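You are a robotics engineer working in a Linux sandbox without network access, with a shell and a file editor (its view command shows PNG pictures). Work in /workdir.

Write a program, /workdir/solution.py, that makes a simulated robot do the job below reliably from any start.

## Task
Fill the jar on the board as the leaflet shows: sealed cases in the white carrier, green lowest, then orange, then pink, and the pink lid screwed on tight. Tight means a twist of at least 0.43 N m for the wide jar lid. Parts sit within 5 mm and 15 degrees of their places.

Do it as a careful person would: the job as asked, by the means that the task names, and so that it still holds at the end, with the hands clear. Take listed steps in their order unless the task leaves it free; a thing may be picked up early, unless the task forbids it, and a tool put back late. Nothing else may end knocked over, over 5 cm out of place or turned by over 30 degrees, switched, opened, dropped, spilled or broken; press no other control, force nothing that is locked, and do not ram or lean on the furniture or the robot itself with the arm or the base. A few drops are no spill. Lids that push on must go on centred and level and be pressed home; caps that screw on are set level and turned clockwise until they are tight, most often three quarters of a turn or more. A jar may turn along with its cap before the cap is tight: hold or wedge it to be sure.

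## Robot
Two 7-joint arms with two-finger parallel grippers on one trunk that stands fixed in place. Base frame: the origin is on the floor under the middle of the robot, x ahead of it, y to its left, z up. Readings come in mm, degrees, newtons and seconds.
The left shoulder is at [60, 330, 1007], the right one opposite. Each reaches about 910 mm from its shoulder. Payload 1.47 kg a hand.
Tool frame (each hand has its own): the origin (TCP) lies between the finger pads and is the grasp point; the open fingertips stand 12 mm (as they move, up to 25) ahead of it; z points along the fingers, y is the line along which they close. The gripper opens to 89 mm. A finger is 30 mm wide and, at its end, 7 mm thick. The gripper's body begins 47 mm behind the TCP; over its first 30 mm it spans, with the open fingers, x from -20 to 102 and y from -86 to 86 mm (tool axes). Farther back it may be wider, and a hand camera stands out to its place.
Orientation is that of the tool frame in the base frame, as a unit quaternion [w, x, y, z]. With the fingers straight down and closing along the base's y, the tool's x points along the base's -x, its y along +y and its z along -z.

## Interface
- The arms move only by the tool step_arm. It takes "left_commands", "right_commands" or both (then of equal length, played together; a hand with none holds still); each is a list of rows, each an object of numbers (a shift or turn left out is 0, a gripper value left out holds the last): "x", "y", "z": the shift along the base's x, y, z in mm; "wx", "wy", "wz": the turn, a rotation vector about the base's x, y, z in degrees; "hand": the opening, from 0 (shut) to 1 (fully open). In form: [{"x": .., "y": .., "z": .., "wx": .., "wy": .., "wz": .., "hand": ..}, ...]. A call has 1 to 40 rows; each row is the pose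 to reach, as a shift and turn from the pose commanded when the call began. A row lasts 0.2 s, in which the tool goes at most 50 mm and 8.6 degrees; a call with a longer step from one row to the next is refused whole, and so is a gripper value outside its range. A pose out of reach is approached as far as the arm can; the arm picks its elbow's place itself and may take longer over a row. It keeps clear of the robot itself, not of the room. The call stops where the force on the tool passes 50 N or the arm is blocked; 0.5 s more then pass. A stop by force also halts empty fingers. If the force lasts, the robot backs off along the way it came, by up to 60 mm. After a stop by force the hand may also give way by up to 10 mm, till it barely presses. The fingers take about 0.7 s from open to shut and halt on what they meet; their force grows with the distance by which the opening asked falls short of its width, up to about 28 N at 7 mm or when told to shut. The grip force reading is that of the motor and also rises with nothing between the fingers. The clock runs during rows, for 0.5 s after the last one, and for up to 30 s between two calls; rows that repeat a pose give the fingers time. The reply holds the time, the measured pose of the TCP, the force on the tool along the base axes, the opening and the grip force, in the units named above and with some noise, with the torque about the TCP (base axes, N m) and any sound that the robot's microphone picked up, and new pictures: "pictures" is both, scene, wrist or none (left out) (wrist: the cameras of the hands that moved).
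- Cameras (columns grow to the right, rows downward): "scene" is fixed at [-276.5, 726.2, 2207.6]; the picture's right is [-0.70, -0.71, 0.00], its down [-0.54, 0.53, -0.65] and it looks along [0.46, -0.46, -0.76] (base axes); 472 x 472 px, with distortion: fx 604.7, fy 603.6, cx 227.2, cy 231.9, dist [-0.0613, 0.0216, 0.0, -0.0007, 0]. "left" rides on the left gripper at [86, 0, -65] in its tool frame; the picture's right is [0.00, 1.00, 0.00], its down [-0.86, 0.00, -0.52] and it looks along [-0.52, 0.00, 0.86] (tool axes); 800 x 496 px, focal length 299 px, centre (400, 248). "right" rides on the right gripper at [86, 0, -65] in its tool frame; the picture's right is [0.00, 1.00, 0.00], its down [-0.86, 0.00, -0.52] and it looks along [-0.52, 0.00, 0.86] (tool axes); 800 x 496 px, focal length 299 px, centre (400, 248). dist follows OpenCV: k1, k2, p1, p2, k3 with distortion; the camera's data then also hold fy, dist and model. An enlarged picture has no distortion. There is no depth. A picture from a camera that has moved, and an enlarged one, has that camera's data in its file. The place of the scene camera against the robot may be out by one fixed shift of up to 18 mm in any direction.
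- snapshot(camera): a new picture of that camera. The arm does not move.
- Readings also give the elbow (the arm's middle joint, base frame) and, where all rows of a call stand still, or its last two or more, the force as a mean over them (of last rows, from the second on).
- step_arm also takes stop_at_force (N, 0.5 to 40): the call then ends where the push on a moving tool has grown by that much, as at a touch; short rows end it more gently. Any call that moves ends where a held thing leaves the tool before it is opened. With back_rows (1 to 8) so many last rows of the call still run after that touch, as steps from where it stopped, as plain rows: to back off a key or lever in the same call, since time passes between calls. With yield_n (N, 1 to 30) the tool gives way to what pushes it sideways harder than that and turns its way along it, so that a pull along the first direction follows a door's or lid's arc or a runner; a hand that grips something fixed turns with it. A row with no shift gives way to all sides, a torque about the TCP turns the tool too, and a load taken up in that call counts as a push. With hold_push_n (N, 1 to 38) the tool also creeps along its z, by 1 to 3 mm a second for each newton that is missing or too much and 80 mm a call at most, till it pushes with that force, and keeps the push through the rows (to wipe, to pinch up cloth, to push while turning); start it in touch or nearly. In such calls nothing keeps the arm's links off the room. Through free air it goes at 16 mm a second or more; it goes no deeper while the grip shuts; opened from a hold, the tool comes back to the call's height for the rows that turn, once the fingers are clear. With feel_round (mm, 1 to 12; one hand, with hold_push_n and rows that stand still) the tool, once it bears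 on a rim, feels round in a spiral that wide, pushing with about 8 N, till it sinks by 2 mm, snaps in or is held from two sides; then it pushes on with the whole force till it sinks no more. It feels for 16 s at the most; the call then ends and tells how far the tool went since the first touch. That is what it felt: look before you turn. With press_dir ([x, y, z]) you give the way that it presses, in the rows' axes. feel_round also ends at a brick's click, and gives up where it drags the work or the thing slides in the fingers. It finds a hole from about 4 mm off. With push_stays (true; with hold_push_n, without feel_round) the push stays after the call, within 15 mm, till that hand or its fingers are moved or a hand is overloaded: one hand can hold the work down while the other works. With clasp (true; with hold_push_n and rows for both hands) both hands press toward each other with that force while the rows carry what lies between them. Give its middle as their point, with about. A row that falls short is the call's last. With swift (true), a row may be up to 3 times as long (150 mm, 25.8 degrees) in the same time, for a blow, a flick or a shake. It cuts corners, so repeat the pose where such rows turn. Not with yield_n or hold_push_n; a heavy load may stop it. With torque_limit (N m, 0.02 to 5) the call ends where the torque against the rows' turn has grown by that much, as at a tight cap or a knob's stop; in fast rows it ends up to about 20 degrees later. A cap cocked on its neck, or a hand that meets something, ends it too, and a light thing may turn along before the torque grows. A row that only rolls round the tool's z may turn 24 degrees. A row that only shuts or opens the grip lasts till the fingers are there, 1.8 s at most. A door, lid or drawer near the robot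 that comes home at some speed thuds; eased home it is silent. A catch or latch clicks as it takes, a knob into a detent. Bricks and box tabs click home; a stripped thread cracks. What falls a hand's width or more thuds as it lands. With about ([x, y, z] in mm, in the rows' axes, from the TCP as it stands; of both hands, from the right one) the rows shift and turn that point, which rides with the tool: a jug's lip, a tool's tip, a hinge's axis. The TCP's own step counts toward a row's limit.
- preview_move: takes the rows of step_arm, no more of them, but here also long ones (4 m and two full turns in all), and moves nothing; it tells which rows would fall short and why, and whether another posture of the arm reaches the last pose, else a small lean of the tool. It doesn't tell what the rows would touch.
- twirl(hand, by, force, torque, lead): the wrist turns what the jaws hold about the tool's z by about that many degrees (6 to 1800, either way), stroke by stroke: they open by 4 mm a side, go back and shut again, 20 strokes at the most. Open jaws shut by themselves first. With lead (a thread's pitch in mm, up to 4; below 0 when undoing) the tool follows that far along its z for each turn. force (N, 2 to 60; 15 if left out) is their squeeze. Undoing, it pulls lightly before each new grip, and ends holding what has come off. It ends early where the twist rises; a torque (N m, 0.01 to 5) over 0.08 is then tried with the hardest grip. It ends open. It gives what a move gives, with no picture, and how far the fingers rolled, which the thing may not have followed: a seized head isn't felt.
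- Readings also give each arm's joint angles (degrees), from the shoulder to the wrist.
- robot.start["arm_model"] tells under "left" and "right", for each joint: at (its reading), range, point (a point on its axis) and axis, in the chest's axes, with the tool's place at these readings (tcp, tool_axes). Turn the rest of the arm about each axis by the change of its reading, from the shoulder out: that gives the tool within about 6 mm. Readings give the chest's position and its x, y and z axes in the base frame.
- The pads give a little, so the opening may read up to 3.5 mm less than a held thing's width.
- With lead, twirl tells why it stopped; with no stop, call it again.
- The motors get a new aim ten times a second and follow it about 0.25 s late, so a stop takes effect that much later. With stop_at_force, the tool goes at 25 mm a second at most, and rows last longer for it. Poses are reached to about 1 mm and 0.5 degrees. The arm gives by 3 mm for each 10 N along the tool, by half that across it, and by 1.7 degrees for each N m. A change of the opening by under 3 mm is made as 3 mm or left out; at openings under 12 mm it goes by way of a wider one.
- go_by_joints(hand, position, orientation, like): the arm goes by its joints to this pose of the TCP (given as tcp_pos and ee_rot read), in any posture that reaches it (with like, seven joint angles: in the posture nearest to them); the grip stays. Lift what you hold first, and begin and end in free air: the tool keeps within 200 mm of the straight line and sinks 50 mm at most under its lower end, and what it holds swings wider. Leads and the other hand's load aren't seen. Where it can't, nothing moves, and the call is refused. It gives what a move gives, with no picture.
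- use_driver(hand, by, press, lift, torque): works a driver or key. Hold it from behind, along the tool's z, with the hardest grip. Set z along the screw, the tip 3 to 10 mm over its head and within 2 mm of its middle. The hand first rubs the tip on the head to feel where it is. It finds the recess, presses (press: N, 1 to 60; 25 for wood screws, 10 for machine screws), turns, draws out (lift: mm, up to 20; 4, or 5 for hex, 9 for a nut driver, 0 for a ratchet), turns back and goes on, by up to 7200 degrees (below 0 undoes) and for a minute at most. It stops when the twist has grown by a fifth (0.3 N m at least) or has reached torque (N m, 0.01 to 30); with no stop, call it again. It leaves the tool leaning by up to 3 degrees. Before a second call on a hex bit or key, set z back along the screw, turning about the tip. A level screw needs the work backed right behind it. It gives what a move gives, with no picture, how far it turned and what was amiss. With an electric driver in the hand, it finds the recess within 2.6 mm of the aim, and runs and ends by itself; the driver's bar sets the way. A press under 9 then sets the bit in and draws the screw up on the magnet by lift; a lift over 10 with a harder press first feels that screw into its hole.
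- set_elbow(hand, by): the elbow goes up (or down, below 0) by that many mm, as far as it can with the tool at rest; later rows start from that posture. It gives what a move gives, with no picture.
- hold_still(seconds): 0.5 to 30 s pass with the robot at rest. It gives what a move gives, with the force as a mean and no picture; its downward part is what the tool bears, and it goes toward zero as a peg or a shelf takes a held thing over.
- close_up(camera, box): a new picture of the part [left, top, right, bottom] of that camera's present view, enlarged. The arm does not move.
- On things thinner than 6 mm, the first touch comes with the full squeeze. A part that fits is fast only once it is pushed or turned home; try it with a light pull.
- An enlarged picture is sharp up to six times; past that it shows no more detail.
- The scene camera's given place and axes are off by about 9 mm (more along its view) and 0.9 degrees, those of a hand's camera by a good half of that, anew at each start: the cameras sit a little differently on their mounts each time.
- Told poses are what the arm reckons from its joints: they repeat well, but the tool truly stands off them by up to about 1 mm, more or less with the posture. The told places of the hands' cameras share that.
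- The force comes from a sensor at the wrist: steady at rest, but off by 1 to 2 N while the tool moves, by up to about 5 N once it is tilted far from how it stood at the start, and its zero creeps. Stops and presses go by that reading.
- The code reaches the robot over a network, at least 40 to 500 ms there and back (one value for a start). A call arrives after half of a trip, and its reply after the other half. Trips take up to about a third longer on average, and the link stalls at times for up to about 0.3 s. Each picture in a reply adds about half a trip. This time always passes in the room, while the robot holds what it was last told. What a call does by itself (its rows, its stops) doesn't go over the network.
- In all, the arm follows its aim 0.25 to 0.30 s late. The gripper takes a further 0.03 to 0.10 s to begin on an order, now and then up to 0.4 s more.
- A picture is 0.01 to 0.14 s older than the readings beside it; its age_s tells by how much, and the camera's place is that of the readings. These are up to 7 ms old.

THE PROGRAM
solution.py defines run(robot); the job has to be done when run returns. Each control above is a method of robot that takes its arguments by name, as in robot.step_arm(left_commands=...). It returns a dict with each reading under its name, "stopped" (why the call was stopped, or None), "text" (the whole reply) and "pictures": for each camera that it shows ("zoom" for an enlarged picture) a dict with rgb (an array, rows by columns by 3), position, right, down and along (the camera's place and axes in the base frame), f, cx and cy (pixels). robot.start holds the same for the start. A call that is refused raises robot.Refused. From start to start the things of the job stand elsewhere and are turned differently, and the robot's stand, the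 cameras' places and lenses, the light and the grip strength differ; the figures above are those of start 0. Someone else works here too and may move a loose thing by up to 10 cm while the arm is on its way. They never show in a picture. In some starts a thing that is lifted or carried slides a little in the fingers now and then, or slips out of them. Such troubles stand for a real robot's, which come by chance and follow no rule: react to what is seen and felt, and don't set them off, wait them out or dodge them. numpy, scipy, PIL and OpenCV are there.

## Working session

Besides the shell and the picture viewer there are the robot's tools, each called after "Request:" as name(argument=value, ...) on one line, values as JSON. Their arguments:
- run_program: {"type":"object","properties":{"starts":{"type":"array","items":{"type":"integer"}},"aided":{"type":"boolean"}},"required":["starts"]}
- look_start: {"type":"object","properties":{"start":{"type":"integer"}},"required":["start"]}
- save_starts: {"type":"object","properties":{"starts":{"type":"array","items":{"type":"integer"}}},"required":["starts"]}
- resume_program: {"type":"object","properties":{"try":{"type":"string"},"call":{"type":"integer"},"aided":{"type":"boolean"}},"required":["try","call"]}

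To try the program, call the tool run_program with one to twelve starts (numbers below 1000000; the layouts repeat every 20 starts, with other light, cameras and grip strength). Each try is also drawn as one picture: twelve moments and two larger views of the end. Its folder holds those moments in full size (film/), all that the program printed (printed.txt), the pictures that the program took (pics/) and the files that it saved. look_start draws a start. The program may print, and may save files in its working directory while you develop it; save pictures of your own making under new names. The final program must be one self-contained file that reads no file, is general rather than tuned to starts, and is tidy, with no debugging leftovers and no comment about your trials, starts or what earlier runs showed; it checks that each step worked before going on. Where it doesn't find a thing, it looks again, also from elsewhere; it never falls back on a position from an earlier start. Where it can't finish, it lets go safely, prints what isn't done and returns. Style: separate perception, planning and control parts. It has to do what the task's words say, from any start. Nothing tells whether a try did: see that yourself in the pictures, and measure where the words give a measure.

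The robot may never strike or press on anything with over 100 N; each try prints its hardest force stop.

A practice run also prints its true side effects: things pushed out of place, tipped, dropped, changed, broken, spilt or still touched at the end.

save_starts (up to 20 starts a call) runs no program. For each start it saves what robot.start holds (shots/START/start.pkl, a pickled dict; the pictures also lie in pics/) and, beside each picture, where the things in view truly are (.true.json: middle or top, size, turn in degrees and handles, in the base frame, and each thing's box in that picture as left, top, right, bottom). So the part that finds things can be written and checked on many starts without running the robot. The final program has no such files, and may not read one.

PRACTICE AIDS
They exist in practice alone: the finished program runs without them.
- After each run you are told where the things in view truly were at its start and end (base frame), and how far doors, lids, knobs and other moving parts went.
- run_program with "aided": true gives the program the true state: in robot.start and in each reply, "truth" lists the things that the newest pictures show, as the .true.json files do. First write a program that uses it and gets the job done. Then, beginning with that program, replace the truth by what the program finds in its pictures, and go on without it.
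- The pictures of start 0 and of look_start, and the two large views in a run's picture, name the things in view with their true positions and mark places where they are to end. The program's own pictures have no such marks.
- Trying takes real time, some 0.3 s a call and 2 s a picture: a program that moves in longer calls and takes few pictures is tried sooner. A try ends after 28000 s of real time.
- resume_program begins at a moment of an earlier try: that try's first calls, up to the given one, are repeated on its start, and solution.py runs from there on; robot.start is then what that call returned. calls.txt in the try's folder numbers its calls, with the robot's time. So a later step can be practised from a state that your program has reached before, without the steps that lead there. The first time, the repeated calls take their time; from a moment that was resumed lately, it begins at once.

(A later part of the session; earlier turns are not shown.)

```bash
cd /workdir; cat dev/debug.py dev/data.py; cat src/j_control.py; . /tmp/L.sh; L 040_start712 0 60 200
```

```text
# ---------------- development layer (not part of the final program) ----------------
import pickle as _pk, time as _time, os as _os, traceback as _tb
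np.set_printoptions(suppress=True, precision=1, linewidth=200)
_CAP=[520]; _LOG=[None]; _N=[0]; _T=[0.0]; _TR=[None]
def _log(*a):
    if _LOG[0] is None: _LOG[0]=open('log.txt','w')
    print('[%3d %5.1f]'%(_N[0],_T[0]),*a,file=_LOG[0],flush=True)
def _ps(p): return '%s yaw %.1f tilt %.1f'%(p.p,p.yaw,p.tilt)
def _strip(r):
    r=dict(r)
    if r.get('pictures'): r['pictures']={k:{a:(b if a!='rgb' else cv2.imencode('.png',b)[1]) for a,b in p.items()} for k,p in r['pictures'].items()}
    return r
class _Proxy:
    def __init__(s,robot,start):
        s._r=robot; s.start=start; s.Refused=robot.Refused; s._f=open('replies.pkl','wb'); _pk.dump(('start',{},_strip(start)),s._f)
    def __getattr__(s,name):
        fn=getattr(s._r,name)
        def call(**kw):
            _N[0]+=1
            if _N[0]>_CAP[0]: raise RuntimeError('call cap')
            try: r=fn(**kw)
            except s.Refused as e:
                _log('REFUSED',name,e); _pk.dump((name,kw,str(e)),s._f); s._f.flush(); raise
            if r.get('truth'): _TR[0]=r['truth']
            _T[0]=r.get('time_s',_T[0]) or _T[0]
            _pk.dump((name,kw,_strip(r)),s._f); s._f.flush()
            return r
        return call
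_cmd=Arm.command
def _command(self,control,goal,**kw):
    box={}; rob=self.robot
    class R:
        def __getattr__(s,name):
            if name!=control or box: return getattr(rob,name)
            def f(**k): box['r']=getattr(rob,control)(**k); return box['r']
            return f
    self.robot=R()
    try: return _cmd(self,control,goal,**kw)
    finally:
        self.robot=rob
        if 'r' in box:
            r=box['r']; n=self.name; t=r['text']
            extra=[l for l in t[t.index('chest axes'):].split('\n')[1:] if not l.startswith(('head pan','stopped in'))] if 'chest axes' in t else []
            e=goal.step_to(self.pose) if goal else np.zeros(6)
            _log(n[0],control[:4],'touch' if 'stop_at_force' in kw else '',self.pose.p,'err',e,'open',self.opening,'F',r[n+'_ft_force'],'T',r[n+'_ft_torque'],'j7 %.0f'%self.joints[6],(r['stopped'] or '')[:70],' '.join(extra).strip() if control!='twirl' else t[t.index('fingers rolled'):].replace('\n','; '))
Arm.command=_command
_view=Arm.view
def _v(self,picture):
    before=self.pose; v=_view(self,picture); _log('   view',self.name[0],'f %.0f'%v.f,'pose drift',before.step_to(self.pose)); return v
Arm.view=_v
_fit=Model.fit; _depth=[0]
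def _f(self,views,pose,freedom,*a):
    fit=_fit(self,views,pose,freedom,*a)
    if not _depth[0]: _log('   fit',[k for k,m in MODELS.items() if m.bodies is self.bodies],'sup %.2f'%fit.support,_ps(fit.pose),'moved',pose.step_to(fit.pose))
    return fit
Model.fit=_f
_spot=Scene.spot
def _s(self,view,kind,within):
    _depth[0]+=1
    try: fits=_spot(self,view,kind,within)
    finally: _depth[0]-=1
    for f in fits:
        if f.support>0: _log('   spot',kind,'sup %.2f'%f.support,_ps(f.pose),'rested',self.rested(Thing(kind,f.pose),view.camera.p).p,'seal %.2f'%sealed(view,kind,f.pose) if kind in LAYERS else '')
    return fits
Scene.spot=_s
_rb=Scene.read_bays
def _rbw(self,view,carrier,*a):
    _depth[0]+=1; _SE.clear()
    try: _rb(self,view,carrier,*a)
    finally: _depth[0]-=1
    _log('   BAYS',len(self.packed),' | '.join(_SE))
_SE=[]; _fs=find_seated
def find_seated(view,colour,seat):
    f=_fs(view,colour,seat); d=seat.inverse()*f.pose
    _SE.append('%s%d: %.0f° %.1f %.1f z%.1f t%.0f s%.2f l%.2f'%(colour[0],round(seat.yaw/120)%3,d.yaw,*d.p,d.tilt,f.support,sealed(view,colour,f.pose))); return f
_cv=carve
def carve(views,colour,*a):
    free,odd=_cv(views,colour,*a); _log('   carve',colour,len(views),'free',free.sum()*8,'odd',odd.sum()*8); return free,odd
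Scene.read_bays=_rbw
_gj=Job.look_into_jar
def _gjw(self):
    _gj(self); s=self.scene
    if s.carrier and not s.lid: _log('   CARRIER',_ps(s.carrier_seat(s.carrier.pose).inverse()*s.carrier.pose),'worst %.1f best %.1f %s'%(s.worst_miss(s.carrier.pose),s.worst_miss(s.best_stand(s.carrier.pose)),'off'*int(s.off_centre())) if s.full() else '')
Job.look_into_jar=_gjw
def _wrapfit(name):
    fn=globals()[name]
    def g(*a,**k):
        _depth[0]+=1
        try: fit=fn(*a,**k)
        finally: _depth[0]-=1
        _log('  ',name,'sup %.2f'%fit.support,_ps(fit.pose if name!='measure_mount' else NOMINAL_MOUNT.inverse()*fit.pose)); return fit
    globals()[name]=g
for _n in('fit_jar','find_board','measure_mount','find_lid_on_jar','find_carrier_in_jar','find_held','find_stray'): _wrapfit(_n)
def _wrapplan(name):
    fn=getattr(Planner,name)
    def g(self,*a):
        t=_time.time(); m=fn(self,*a)
        _log('   plan',name,'%.1fs'%(_time.time()-t),m and (m.arm,m.thing.kind,_ps(m.thing.pose),'grip',BAY_GRIPS.index(m.grip) if m.grip in BAY_GRIPS else 'w %.0f slant %.0f tip %s'%(m.thing.part.width,slant(m.thing.pose*m.grip),m.grip.backed(-fingertip(m.thing.part.width)).p),'bay',m.bay,'goal',_ps(m.goal)))
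        return m
    setattr(Planner,name,g)
for _n in('case_move','knob_move','unpacking','lifting'): _wrapplan(_n)
def _wrapstroke(name):
    fn=getattr(Planner,name)
    def g(self,*a):
        m=fn(self,*a); _log('   plan',name,m and (m.arm,m.start.p,'to',m.end.p)); return m
    setattr(Planner,name,g)
for _n in('straightening','dragging'): _wrapstroke(_n)
_print=print
def print(*a,**k):
    if 'file' not in k: _log('PRINT',*a); a=('[%d]'%_N[0],)+a
    _print(*a,**k)
def _dumpable(o):
    if isinstance(o,Pose): return ('Pose',o.p,o.R)
    if isinstance(o,Fit): return ('Fit',o.support,_dumpable(o.pose))
    if isinstance(o,Thing): return ('Thing',o.kind,_dumpable(o.pose))
    if isinstance(o,list): return [_dumpable(x) for x in o]
    if isinstance(o,dict): return {k:_dumpable(x) for k,x in o.items()}
    return o
def _undump(o):
    if isinstance(o,tuple) and len(o)==3 and isinstance(o[0],str) and o[0]=='Pose': return Pose(o[1],o[2])
    if isinstance(o,tuple) and len(o)==3 and isinstance(o[0],str) and o[0]=='Thing': return Thing(o[1],_undump(o[2]))
    if isinstance(o,tuple) and len(o)==3 and isinstance(o[0],str) and o[0]=='Fit': return Fit(_undump(o[2]),o[1])
    if isinstance(o,list): return [_undump(x) for x in o]
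    if isinstance(o,dict): return {k:_undump(x) for k,x in o.items()}
    return o
def _checkpoint(job):
    if job.scene.board is None: return
    st=dict(scene=_dumpable(vars(job.scene)),arm=job.arm.name,flags={k:getattr(job,k) for k in('surveyed','tight','troubled')},start=_strip(job.arm.robot.start),
            arms={n:_dumpable({k:(v if k!='finger_pictures' else [0,0,0]) for k,v in vars(a).items() if k!='robot'}) for n,a in job.arms.items()})
    _os.makedirs('ck',exist_ok=True); _pk.dump(st,open('ck/%d.pkl'%_N[0],'wb'))
def _unstrip(r):
    r=dict(r)
    if r.get('pictures'): r['pictures']={k:{a:(b if a!='rgb' else cv2.imdecode(b,-1)) for a,b in p.items()} for k,p in r['pictures'].items()}
    return r
def _restore(robot,path):
    st=_pk.load(open(path,'rb')); px=_Proxy(robot,_unstrip(st['start'])); job=Job(px)
    vars(job.scene).update(_undump(st['scene'])); vars(job).update(st['flags'])
    job.scene.packed={k:getattr(v,'pose',v) for k,v in job.scene.packed.items()}
    for n,a in st['arms'].items(): vars(job.arms[n]).update(_undump(a))
    job.arm=job.arms[st['arm']]; _N[0]=int(_os.path.basename(path)[:-4])
    return job
_rs=Scene.read_stray
def _rsw(self,views,carrier):
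    t=_rs(self,views,carrier)
    T=_TR[0] or []; T=T.get('things',[]) if isinstance(T,dict) else T
    if t: _log('   STRAY',t.kind,t.pose.p,'axis',t.pose.R[:,2].round(2).tolist(),'truth',[(x['centre'],x['yaw'],x['tilt']) for x in T if x['name']=='sealed case' and np.linalg.norm(x['centre']-t.pose.p)<14])
    return t
Scene.read_stray=_rsw
def _wrapstep(name):
    fn=getattr(Job,name)
    def g(self,*a,**k):
        _checkpoint(self); _log('=====',name,*[x for x in a if isinstance(x,(int,str))])
        try: return fn(self,*a,**k)
        except (ValueError,cv2.error): _log(_tb.format_exc()); raise
    g.__name__=name; setattr(Job,name,g)
for _n in list(TRIES)+['leave']: _wrapstep(_n)
_run=run
def run(robot):
    t0=_time.time()
    try:
        if 'RESUME' in globals(): RESUME(robot)
        else: _run(_Proxy(robot,robot.start))
    except Exception:
        _log(_tb.format_exc()); _print(_tb.format_exc()[-200:])
    _print('calls',_N[0],'robot s',_T[0],'real s %.0f'%(_time.time()-t0))
exec(open('/workdir/dev/see.py').read().split("if __name__")[0])
def run_views(d):
    """[(call, kind, view)] with the run's own calibration, and the board."""
    R=replies(d); cks=sorted(glob.glob(d+'/ck/*.pkl'),key=lambda f:int(os.path.basename(f)[:-4]))
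    if R[0][2].get('time_s',0)>0 or len(cks)<2: return [],None
    st=load(cks[1]); f=d+'/mounts.pkl'
    if not os.path.exists(f):
        M={}
        for h in SIDES:
            ps=[picture(R,n) for n,(c,kw,r) in enumerate(R[:13]) if c=='snapshot' and kw['camera']==h]
            m=measure_mount(ps).pose; M[h]=(m.p,m.R)
        pickle.dump(M,open(f,'wb'))
    M=load(f); out=[]; op={}
    for n,(c,kw,r) in enumerate(R):
        if not isinstance(r,dict): continue
        for h in SIDES:
            if h+'_opening' in r: op[h]=r[h+'_opening']
        if c in('snapshot','close_up'):
            h=kw['camera']; p=picture(R,n); T=told(p)*NOMINAL_MOUNT.inverse()
            v=View(p,T*Pose(*M[h]),[(s,T) for s in finger_solids(op[h])],st['arms'][h]['board_chroma']); v.tool=T; v.opening=op[h]; v.arm=h
            out.append((n,c,v))
    return out,Pose(*st['scene']['board'][1:])
def ck_state(d,n):
    st=load(f'{d}/ck/{n}.pkl')
    def und(o):
        if isinstance(o,tuple) and len(o)==3 and isinstance(o[0],str) and o[0]=='Pose': return Pose(o[1],o[2])
        if isinstance(o,tuple) and len(o)==3 and isinstance(o[0],str) and o[0]=='Thing': return Thing(o[1],und(o[2]))
        if isinstance(o,list): return [und(x) for x in o]
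        if isinstance(o,dict): return {k:und(x) for k,x in o.items()}
        return o
    s=Scene(); vars(s).update(und(st['scene'])); return s,und(st['arms']),st
def ck_views(d,calls,first=0):
    """views at these calls, calibrated as the next checkpoint has it"""
    R=replies(d); cks=sorted(int(os.path.basename(f)[:-4]) for f in glob.glob(d+'/ck/*.pkl'))
    s,arms,_=ck_state(d,min([c for c in cks if c>=max(calls)] or [cks[-1]])); out=[]
    for n in calls:
        c,kw,r=R[n-first]; h=kw['camera']; p=picture(R,n-first); T=told(p)*NOMINAL_MOUNT.inverse()
        op=next(x[2][h+'_opening'] for x in R[n-first::-1] if isinstance(x[2],dict) and h+'_opening' in x[2])
        v=View(p,T*arms[h]['mount'],[(q,T) for q in finger_solids(op)],arms[h]['board_chroma']); v.tool=T; v.truth=r.get('truth'); out.append(v)
    return out,s
# =====================================================================================
# Control
# =====================================================================================


class Trouble(Exception):
    """A step did not go as planned; the message says how."""


class Refused(Trouble):
    """The robot would not make a move, and stayed where it was."""


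class Arm:
    """One arm with its gripper, its camera and what it holds."""

    ROW_KEYS = ("x", "y", "z", "wx", "wy", "wz")

    def __init__(self, robot, name):
        self.robot, self.name = robot, name
        lens = robot.start["pictures"][name]
        self.lens = lens["f"], np.array([lens["cx"], lens["cy"]]), np.array(lens["rgb"].shape[1::-1])
        self.mount, self.finger_pictures = NOMINAL_MOUNT, []
        self.board_chroma = BOARD_CHROMA
        self.held = self.grip = None  # the thing in the fingers, and the tool's pose in its frame
        self.read(robot.start)
        self.aim = self.pose  # the pose last commanded, from which rows count

    def read(self, reply):
        w, x, y, z = reply[self.name + "_ee_rot"]
        self.pose = Pose(reply[self.name + "_tcp_pos"], Rotation.from_quat([x, y, z, w]).as_matrix())
        self.joints = np.array(reply[self.name + "_joint angles"], float)
        self.opening = float(reply[self.name + "_opening"])

    def call(self, control, **arguments):
        try:
            return getattr(self.robot, control)(**arguments)
        except self.robot.Refused as refusal:
            raise Refused(f"the {self.name} arm refused a move: {refusal}") from None

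    def command(self, control, goal, **arguments):
        """Make one call that should end at the goal; returns its reply."""
        reply = self.call(control, **arguments)
        self.read(reply)
        self.aim = goal if goal and not reply["stopped"] and self.pose.near(goal, 3, 2) else self.pose
        if self.held:
            self.held.pose = self.pose * self.grip.inverse()
            if self.opening < self.held.part.width - 6:
                lost = self.release(self.held.part.width + 4.5)  # lest the fingers keep hold of something else
                raise Trouble(f"the {lost.name} slipped out of the fingers")
        return reply

    def arrive(self, goal):
        if not self.pose.near(goal, 5, 3):
            raise Trouble(f"the {self.name} arm was stopped short of its goal")

    def swing(self, goal, joints):
        """Go by the joints through free air."""
        x, y, z, w = Rotation.from_matrix(goal.R).as_quat().tolist()
        self.command("go_by_joints", goal, hand=self.name, position=goal.p.tolist(), orientation=[w, x, y, z],
                     like=joints.tolist())
        self.arrive(goal)

    def rows(self, poses, stride=28.0):
        rows, here = [], self.aim
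        for pose in poses:
            step = here.step_to(pose)
            count = int(max(np.linalg.norm(step[:3]) / stride, np.linalg.norm(step[3:]) / 6.0)) + 1
            rows += [dict(zip(self.ROW_KEYS, self.aim.step_to(at).tolist())) for at in here.way_to(pose, count)]
            here = pose
        return {self.name + "_commands": rows}

    def can_glide(self, *poses):
        """Whether the robot reckons that it gets straight from pose to pose, without meeting itself."""
        text = self.call("preview_move", **self.rows(poses))["text"]
        return np.all(np.array(re.findall(r"short by ([\d.]+) mm and ([\d.]+)", text), float) < 2)

    def glide(self, *poses):
        """Go straight from pose to pose."""
        goal = poses[-1]
        reply = self.command("step_arm", goal, **self.rows(poses))
        if not reply["stopped"] and self.aim is not goal and self.pose.near(goal, 20, 8):
            self.command("step_arm", goal, **self.rows([goal]))
        self.arrive(goal)

    def feel(self, goal, force):
        """Go slowly toward a goal till something pushes back; returns how far short of it that was."""
        self.command("step_arm", goal, stop_at_force=force, **self.rows([goal], 5.0))
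        return float(np.linalg.norm(self.pose.p - goal.p))

    def rub(self, goal, force):
        """Keep pressing along the fingers while going to a goal."""
        rows = self.rows([self.aim] * 5 + self.aim.way_to(goal, 8) + [goal], 5.0)
        self.command("step_arm", None, hold_push_n=force, **rows)

    def settle(self):
        """Press along the fingers and feel round till what they hold sinks."""
        self.command("step_arm", None, hold_push_n=8, feel_round=8, **{self.name + "_commands": [{}] * 40})

    def screw(self, angle, torque, lead):
        """Turn what is between the fingers clockwise; returns the twist at which it stopped, or zero."""
        reply = self.command("twirl", None, hand=self.name, by=angle, force=20, torque=torque,
                             lead=float(np.copysign(lead, angle)))
        why = reply["stopped"] or ""
        reached = re.search(r"([\d.]+) N m", why)
        return torque if "torque asked" in why else float(reached[1]) if reached else 0.0

    def weigh(self):
        """The downward force on the tool at rest."""
        return -self.command("hold_still", self.aim, seconds=1.0)[self.name + "_ft_force"][2]

    def set_opening(self, opening):
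        if abs(opening - self.opening) > 2:
            self.command("step_arm", self.aim, **{self.name + "_commands": [{"hand": opening / FULL_OPENING}]})

    def seize(self, thing, grip):
        self.set_opening(max(thing.part.width - 11, 0))
        if abs(self.opening - thing.part.width) > 3:
            self.set_opening(thing.part.opening)
            raise Trouble(f"the fingers did not close on the {thing.name}")
        self.held, self.grip = thing, grip

    def release(self, opening):
        thing, self.held = self.held, None
        self.set_opening(opening)
        return thing

    def view(self, picture):
        told = Pose(picture["position"], Rotation.from_matrix(np.c_[picture["right"], picture["down"],
                                                                     picture["along"]]).as_matrix())
        self.pose = told * NOMINAL_MOUNT.inverse()
        screens = [(solid, self.pose) for solid in finger_solids(self.opening)]
        return View(picture, self.pose * self.mount, screens, self.board_chroma)

    def look(self):
        """The camera's whole view. With the fingers wide open, it also tells where the camera sits."""
        picture = self.robot.snapshot(camera=self.name)["pictures"][self.name]
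        if self.opening > FULL_OPENING - 1.5 and len(self.finger_pictures) < 3:
            fit = measure_mount(self.finger_pictures + [picture])
            if fit.support > 0.6:
                self.mount = fit.pose
                self.finger_pictures.append(picture)
        return self.view(picture)

    def look_at(self, point, radius):
        """An enlarged view of a ball about a point."""
        focal, centre, size = self.lens
        q = (self.pose * self.mount).local(point)
        half = size / size[1] * np.clip(radius * focal * np.linalg.norm(q) / q[2] ** 2, size[1] / 12, size[1] / 2)
        middle = np.clip(centre + focal * q[:2] / q[2], half, size - half)
        reply = self.robot.close_up(camera=self.name, box=np.r_[middle - half, middle + half].tolist())
        return self.view(reply["pictures"]["zoom"])
[ 0 0.0] ===== survey
[ 3 3.1] measure_mount sup 0.93 [-3.9 6.2 -6.4] yaw 0.4 tilt 0.2
[ 4 3.1] measure_mount sup 0.92 [ 0. -1.2 2.8] yaw -0.1 tilt 0.8
[ 4 3.1] find_board sup 0.38 [486.7 8.4 759.9] yaw -0.1 tilt 0.0
[ 7 9.0] measure_mount sup 0.92 [-3.9 6.1 -6.4] yaw 0.4 tilt 0.2
[ 11 15.0] measure_mount sup 0.92 [ 0.1 -1.4 2.9] yaw -0.1 tilt 0.8
[ 12 15.0] fit_jar sup 0.33 [486.4 8.7 761. ] yaw 0.1 tilt 0.0
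[ 12 15.0] fit_jar sup 0.42 [486.6 9.6 759.7] yaw -0.2 tilt 0.0
[ 12 15.0] spot carrier sup 0.67 [356.4 8.7 761.2] yaw -179.0 tilt 0.0 rested [356.3 8.1 759.7] 
[ 12 15.0] spot lid sup 0.66 [ 485.7 -174.6 761.9] yaw -0.0 tilt 0.5 rested [ 486.5 -176.6 759.7] 
[ 12 15.0] spot green sup 0.29 [563.2 155.8 738.2] yaw 125.5 tilt 25.3 rested [543. 153.7 775.9] seal 0.26
[ 12 15.0] spot green sup 0.72 [ 456.2 -289.3 755.9] yaw 9.1 tilt 40.5 rested [ 453.5 -275.8 766.8] seal 0.00
[ 12 15.0] spot green sup 0.83 [355.3 120.1 766.2] yaw 152.4 tilt 0.9 rested [355.4 120.2 768.8] seal 0.39
[ 12 15.0] spot orange sup 0.57 [461.4 181.1 763.3] yaw 113.3 tilt 0.7 rested [459.9 180.3 768.8] seal 0.27
[ 12 15.0] spot orange sup 0.69 [429.4 271.2 765.6] yaw 48.6 tilt 1.8 rested [428.8 269.9 768.8] seal 0.33
[ 12 15.0] spot orange sup 0.63 [ 283.2 -129.3 766.7] yaw 57.7 tilt 24.1 rested [ 282.6 -130.9 764.7] seal 0.74
[ 12 15.0] spot pink sup 0.35 [577.3 227.4 739.4] yaw -106.6 tilt 7.4 rested [560.4 220. 768.8] seal 0.31
[ 12 15.0] spot pink sup 0.81 [421.5 122. 765.9] yaw -11.1 tilt 2.4 rested [421. 122.1 768.8] seal 0.44
[ 12 15.0] spot pink sup 0.60 [313.7 260. 755.4] yaw -37.8 tilt 1.2 rested [315.9 255.1 768.8] seal 0.48
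[ 12 15.0] spot carrier sup 0.60 [354.7 10.5 759.9] yaw 179.3 tilt 0.0 rested [354.6 10.6 759.7] 
[ 12 15.0] spot lid sup 0.52 [ 484. -175.1 759.7] yaw -0.0 tilt 1.6 rested [ 484. -175.1 759.7] 
[ 12 15.0] spot green sup 0.46 [561.4 184.6 738.2] yaw 132.0 tilt 2.9 rested [544.1 157.3 768.8] seal 0.27
[ 12 15.0] spot green sup 0.77 [ 450.1 -281.5 759.6] yaw 167.1 tilt 27.6 rested [ 448.7 -279. 764.7] seal 0.23
[ 12 15.0] spot green sup 0.63 [353.3 128.2 760.1] yaw 151.7 tilt 1.7 rested [353.6 121.5 768.8] seal 0.43
[ 12 15.0] spot orange sup 0.82 [458.4 182.6 766.7] yaw 114.8 tilt 0.4 rested [457.8 180.6 768.8] seal 0.38
[ 12 15.0] spot orange sup 0.75 [426.6 268.7 769.5] yaw 49.2 tilt 1.1 rested [426.8 269.5 768.8] seal 0.49
[ 12 15.0] spot orange sup 0.65 [ 281.7 -129.2 767.5] yaw 58.1 tilt 24.4 rested [ 281. -129.2 764.8] seal 0.66
[ 12 15.0] spot pink sup 0.77 [564. 230.9 758.3] yaw -114.5 tilt 1.1 rested [557.6 219.4 768.8] seal 0.91
[ 12 15.0] spot pink sup 0.81 [419.3 125.8 764.9] yaw -10.7 tilt 0.6 rested [418.7 122.7 768.8] seal 0.48
[ 12 15.0] ===== place_carrier
[ 12 15.0] plan knob_move 0.1s ('right', 'carrier', '[354.6 10.6 759.7] yaw 179.3 tilt 0.0', 'grip', 'w 16 slant 0 tip [ 0. 0. 72.]', 'bay', None, 'goal', '[486.6 9.6 763.7] yaw 59.8 tilt 0.0')
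[ 14 28.1] r step [354.5 10.5 972.8] err [-0.1 -0.1 0.1 -0. 0.1 -0.2] open 34.0 F [-0.2, 0.0, -0.3]  
[ 15 28.1] spot carrier sup 0.61 [355.1 10.1 760.1] yaw -179.4 tilt 0.0 rested [355.2 10.2 759.7] 
[ 15 28.1] fit ['carrier'] sup 0.62 [355.1 10.1 759.9] yaw -179.4 tilt 0.2 moved [ 0.5 -0.5 0.2 -0. 0.2 1.2]
[ 15 28.1] spot lid sup 0.58 [ 483.6 -174.8 760.2] yaw -0.0 tilt 0.7 rested [ 483.9 -175. 759.7] 
[ 15 28.1] spot green sup 0.50 [358.2 132.5 751.6] yaw 152.6 tilt 6.2 rested [353.3 122.5 768.8] seal 0.40
[ 15 28.1] spot pink sup 0.64 [424.1 129.1 759.1] yaw -10.8 tilt 1.9 rested [419. 123.5 768.8] seal 0.41
[ 15 28.1] plan knob_move 0.1s ('right', 'carrier', '[355.1 10.2 759.7] yaw -179.4 tilt 0.0', 'grip', 'w 16 slant 0 tip [ 0. 0. 72.]', 'bay', None, 'goal', '[486.6 9.6 763.7] yaw -60.2 tilt 0.0')
[ 17 33.1] r step [355.4 10. 886.7] err [ 0.3 -0.2 0. -0.2 -0.1 0.2] open 34.0 F [0.2, 0.0, -0.1]  
[ 18 33.1] fit ['carrier'] sup 0.67 [354.8 10.1 760.2] yaw -180.0 tilt 0.1 moved [-0.3 -0.1 0.4 -0.1 0.1 -0.6]
[ 19 34.3] r step [354.5 9.8 875.4] err [-0.3 -0.3 0.3 -0.2 -0.2 0.1] open 34.0 F [0.0, -0.3, 0.1]  
[ 20 35.8] r step touch [354.1 10. 856.7] err [-0.7 -0.1 -0.4 -0.2 -0.1 0.1] open 34.0 F [0.0, 0.1, 0.4]  
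[ 21 37.1] r step [354.3 10.3 857. ] err [-0.5 0.2 -0.1 -0.2 -0.2 0.1] open 15.7 F [0.2, 0.0, 0.4]  
[ 22 39.0] r step [354.3 9.9 972.7] err [-0.8 -0.3 0. -0.1 -0.1 0.2] open 15.7 F [0.2, 0.0, -0.4]  
[ 24 44.5] find_held sup 0.80 [ 0.4 0. 95.6] yaw 106.0 tilt 179.9
[ 24 44.5] fit_jar sup 0.57 [486.1 10. 759.3] yaw -0.2 tilt 0.0
[ 25 46.6] r step [485.7 10.6 958.3] err [-0.3 0.4 0.4 -0. -0.2 -0.2] open 15.7 F [-0.1, -0.2, -0.5]  
[ 26 51.8] r step touch [486.5 10.5 860.6] err [ 0.5 0.3 3.2 -0. -0.2 -0.2] open 15.7 F [0.3, 0.1, 0.5]  stopped in row 21 (right hand): the force on the tool changed by as mu 
[ 27 52.9] r step [485.6 10.1 860.8] err [-0.9 -0.4 0.2 0. 0. 0. ] open 34.0 F [0.0, 0.2, 0.2]  
[ 29 54.6] r step [486.1 10.2 924.5] err [-0.3 -0.3 0.2 0. 0. 0. ] open 34.0 F [0.3, 0.3, -0.1]  
[ 31 57.4] find_carrier_in_jar sup 0.65 [1.1 1.1 4. ] yaw -60.2 tilt 0.0
[ 31 57.4] BAYS 0 g1: 30° -0.0 0.0 z-0.0 t0 s0.04 l-0.25
[ 31 57.4] fit_jar sup 0.58 [486.5 10.1 760.1] yaw -0.2 tilt 0.0
[ 31 57.4] CARRIER [-0.5 1.1 -0.7] yaw -0.1 tilt 0.0 
[ 31 57.4] ===== pack_case
[ 31 57.4] plan case_move 0.1s ('right', 'green', '[544.1 157.3 768.8] yaw 132.0 tilt 0.0', 'grip', 0, 'bay', 0, 'goal', '[500.8 -12.8 775.4] yaw -60.3 tilt 0.0')
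[ 33 67.7] r step [546.8 154.2 924.7] err [ 0. -0.2 -0.4 -0.2 -0.1 -0. ] open 44.8 F [0.3, 0.1, 0.1]  
[ 34 67.7] spot green sup 0.77 [544. 155.1 766.9] yaw 130.7 tilt 1.0 rested [543.4 155.7 769.2] seal 0.57
[ 34 67.7] fit ['green'] sup 0.77 [543.5 155.6 768.5] yaw 130.8 tilt 0.8 moved [-0.5 -1.7 -0.3 -0.1 -0.8 -1.2]
[ 34 67.7] spot orange sup 0.89 [457.5 181. 770.3] yaw 114.6 tilt 0.1 rested [457.3 180.8 769.2] seal 0.67
[ 34 67.7] spot pink sup 0.75 [557.8 219.8 767.4] yaw -114.7 tilt 1.3 rested [557.3 219.8 769.2] seal 0.62
[ 34 67.7] spot pink sup 0.82 [418. 122.8 768.9] yaw -11.3 tilt 0.9 rested [418. 122.9 769.2] seal 0.64
[ 35 67.7] spot green sup 0.79 [543.2 155.8 769.2] yaw 130.6 tilt 0.2 rested [543.2 155.8 769.2] seal 0.73
[ 35 67.7] fit ['green'] sup 0.79 [543. 156. 769.9] yaw 130.6 tilt 0.3 moved [-0.4 0.2 0.7 0.1 0.3 -0.2]
[ 35 67.7] plan case_move 0.1s ('right', 'green', '[543.2 155.8 769.2] yaw 130.6 tilt 0.0', 'grip', 0, 'bay', 0, 'goal', '[500.8 -12.8 775.4] yaw -60.3 tilt 0.0')
[ 37 73.0] r step [545.9 152.6 822.8] err [ 0.1 -0.2 0.1 -0.2 0.1 0.4] open 44.8 F [0.1, 0.3, -0.1]  
[ 38 73.0] fit ['green'] sup 0.81 [543.5 155.8 769. ] yaw 130.5 tilt 0.4 moved [ 0.3 -0. -0.2 -0.2 -0.3 -0.1]
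[ 39 74.3] r step [545.6 152.4 810.5] err [-0.5 -0.3 0. -0.2 -0.1 -0.1] open 44.8 F [0.1, -0.4, -0.5]  
[ 40 75.8] r step touch [546.3 152.9 792. ] err [ 0.2 0.2 -0.5 -0.2 -0.1 -0.1] open 44.8 F [0.2, -0.1, 0.3]  
[ 41 77.2] r step [546.2 152.8 792.1] err [ 0.1 0.1 -0.4 -0.1 0. -0.1] open 35.3 F [0.2, -0.1, 0.5]  
[ 42 79.2] r step [546.1 152.5 924.8] err [ 0.3 -0.3 -0.3 -0.1 0. -0.1] open 35.3 F [0.0, 0.0, -0.2]  
[ 44 83.8] find_held sup 0.78 [ 3.3 0. 23.5] yaw -19.9 tilt 179.9
[ 44 83.8] fit ['carrier'] sup 0.64 [486.5 11.1 763.7] yaw -60.8 tilt 0.0 moved [-0.7 -0. 0.4 -0. -0. -0.4]
[ 45 85.6] r step [498.5 -9.7 895.8] err [ 0.1 0.3 0.1 0.1 -0.2 -0.1] open 35.3 F [0.1, -0.2, 0.4]  
[ 46 88.7] r step touch [497.8 -9.9 836.4] err [-0.6 0.1 0.3 0.2 -0.1 -0.1] open 35.3 F [0.2, -0.1, 0.4]  
[ 47 89.8] r step [497.8 -9.9 836.5] err [-0.6 0.1 0.4 0.2 -0.1 -0.1] open 38.9 F [0.2, 0.0, 0.4]  
[ 48 91.5] r step [498.9 -9.2 924.6] err [ 0.1 0.1 -0.5 -0.1 0.1 -0.3] open 38.9 F [0.3, 0.0, -0.4]  
[ 49 91.5] fit ['carrier'] sup 0.65 [486.6 10.9 764.1] yaw -60.3 tilt 0.0 moved [ 0.1 -0.2 0.5 0. -0. 0.5]
[ 49 91.5] BAYS 1 g0: 1° -0.4 -0.6 z0.3 t1 s0.63 l0.35
[ 49 91.5] ===== pack_case
[ 49 91.5] plan case_move 0.1s ('right', 'green', '[353.3 122.5 768.8] yaw 152.6 tilt 0.0', 'grip', 0, 'bay', 1, 'goal', '[500.4 34.6 776.2] yaw 59.7 tilt 0.0')
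[ 51 98.6] r step [357.2 120.7 925.1] err [ 0.3 0. 0. 0.1 -0.1 -0.2] open 44.8 F [0.2, -0.1, 0.0]  
[ 52 98.6] spot green sup 0.78 [353.7 120.2 767.9] yaw 152.4 tilt 1.4 rested [353.3 120.5 769.2] seal 0.59
[ 52 98.6] fit ['green'] sup 0.78 [353.2 120.6 769.6] yaw 152.7 tilt 0.9 moved [-0.1 -1.8 0.7 -0.1 -0.9 0. ]
[ 52 98.6] spot orange sup 0.57 [479.4 179.4 729.7] yaw 39.1 tilt 42.8 rested [441.3 175.7 778.7] seal -0.08
[ 52 98.6] spot orange sup 0.74 [426.8 269.7 768.6] yaw 50.8 tilt 0.4 rested [426.5 269.5 769.2] seal 0.58
[ 52 98.6] spot pink sup 0.80 [419.7 122.1 766.9] yaw -11.6 tilt 0.1 rested [418.3 122.5 769.2] seal 0.50
[ 53 98.6] spot green sup 0.79 [353. 120.7 769.7] yaw 152.6 tilt 0.1 rested [353.2 120.6 769.2] seal 0.71
[ 53 98.6] fit ['green'] sup 0.79 [352.8 120.8 770.2] yaw 152.6 tilt 0.1 moved [-0.5 0.2 1. 0. 0.1 -0.1]
[ 53 98.6] plan case_move 0.1s ('right', 'green', '[353.2 120.6 769.2] yaw 152.6 tilt 0.0', 'grip', 0, 'bay', 1, 'goal', '[500.4 34.6 776.2] yaw 59.7 tilt 0.0')
[ 55 102.7] r step [356.3 119. 822.3] err [-0.4 0.2 -0.4 0.1 -0.1 -0.1] open 44.8 F [0.2, 0.1, 0.1]  
[ 56 102.7] fit ['green'] sup 0.79 [353.4 120.7 769.4] yaw 152.5 tilt 0.2 moved [ 0.2 0. 0.2 -0.1 -0.2 -0.1]
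[ 57 104.0] r step [356.5 118.5 811.5] err [-0.5 -0.3 0.6 0.1 -0.1 -0. ] open 44.8 F [0.1, 0.2, -0.1]  
[ 58 105.5] r step touch [357.1 118.8 792.6] err [ 0.1 -0. -0.3 0.1 -0.1 -0. ] open 44.8 F [0.1, 0.0, 0.1]  
[ 59 106.6] r step [357.1 118.7 792.4] err [ 0.1 -0.1 -0.5 0.1 -0.1 -0. ] open 34.7 F [0.1, 0.1, 0.2]  
[ 60 108.5] r step [356.5 118.3 924.7] err [-0.2 -0.5 -0.4 0.1 -0.1 0. ] open 34.7 F [0.3, -0.3, -0.2]  
```

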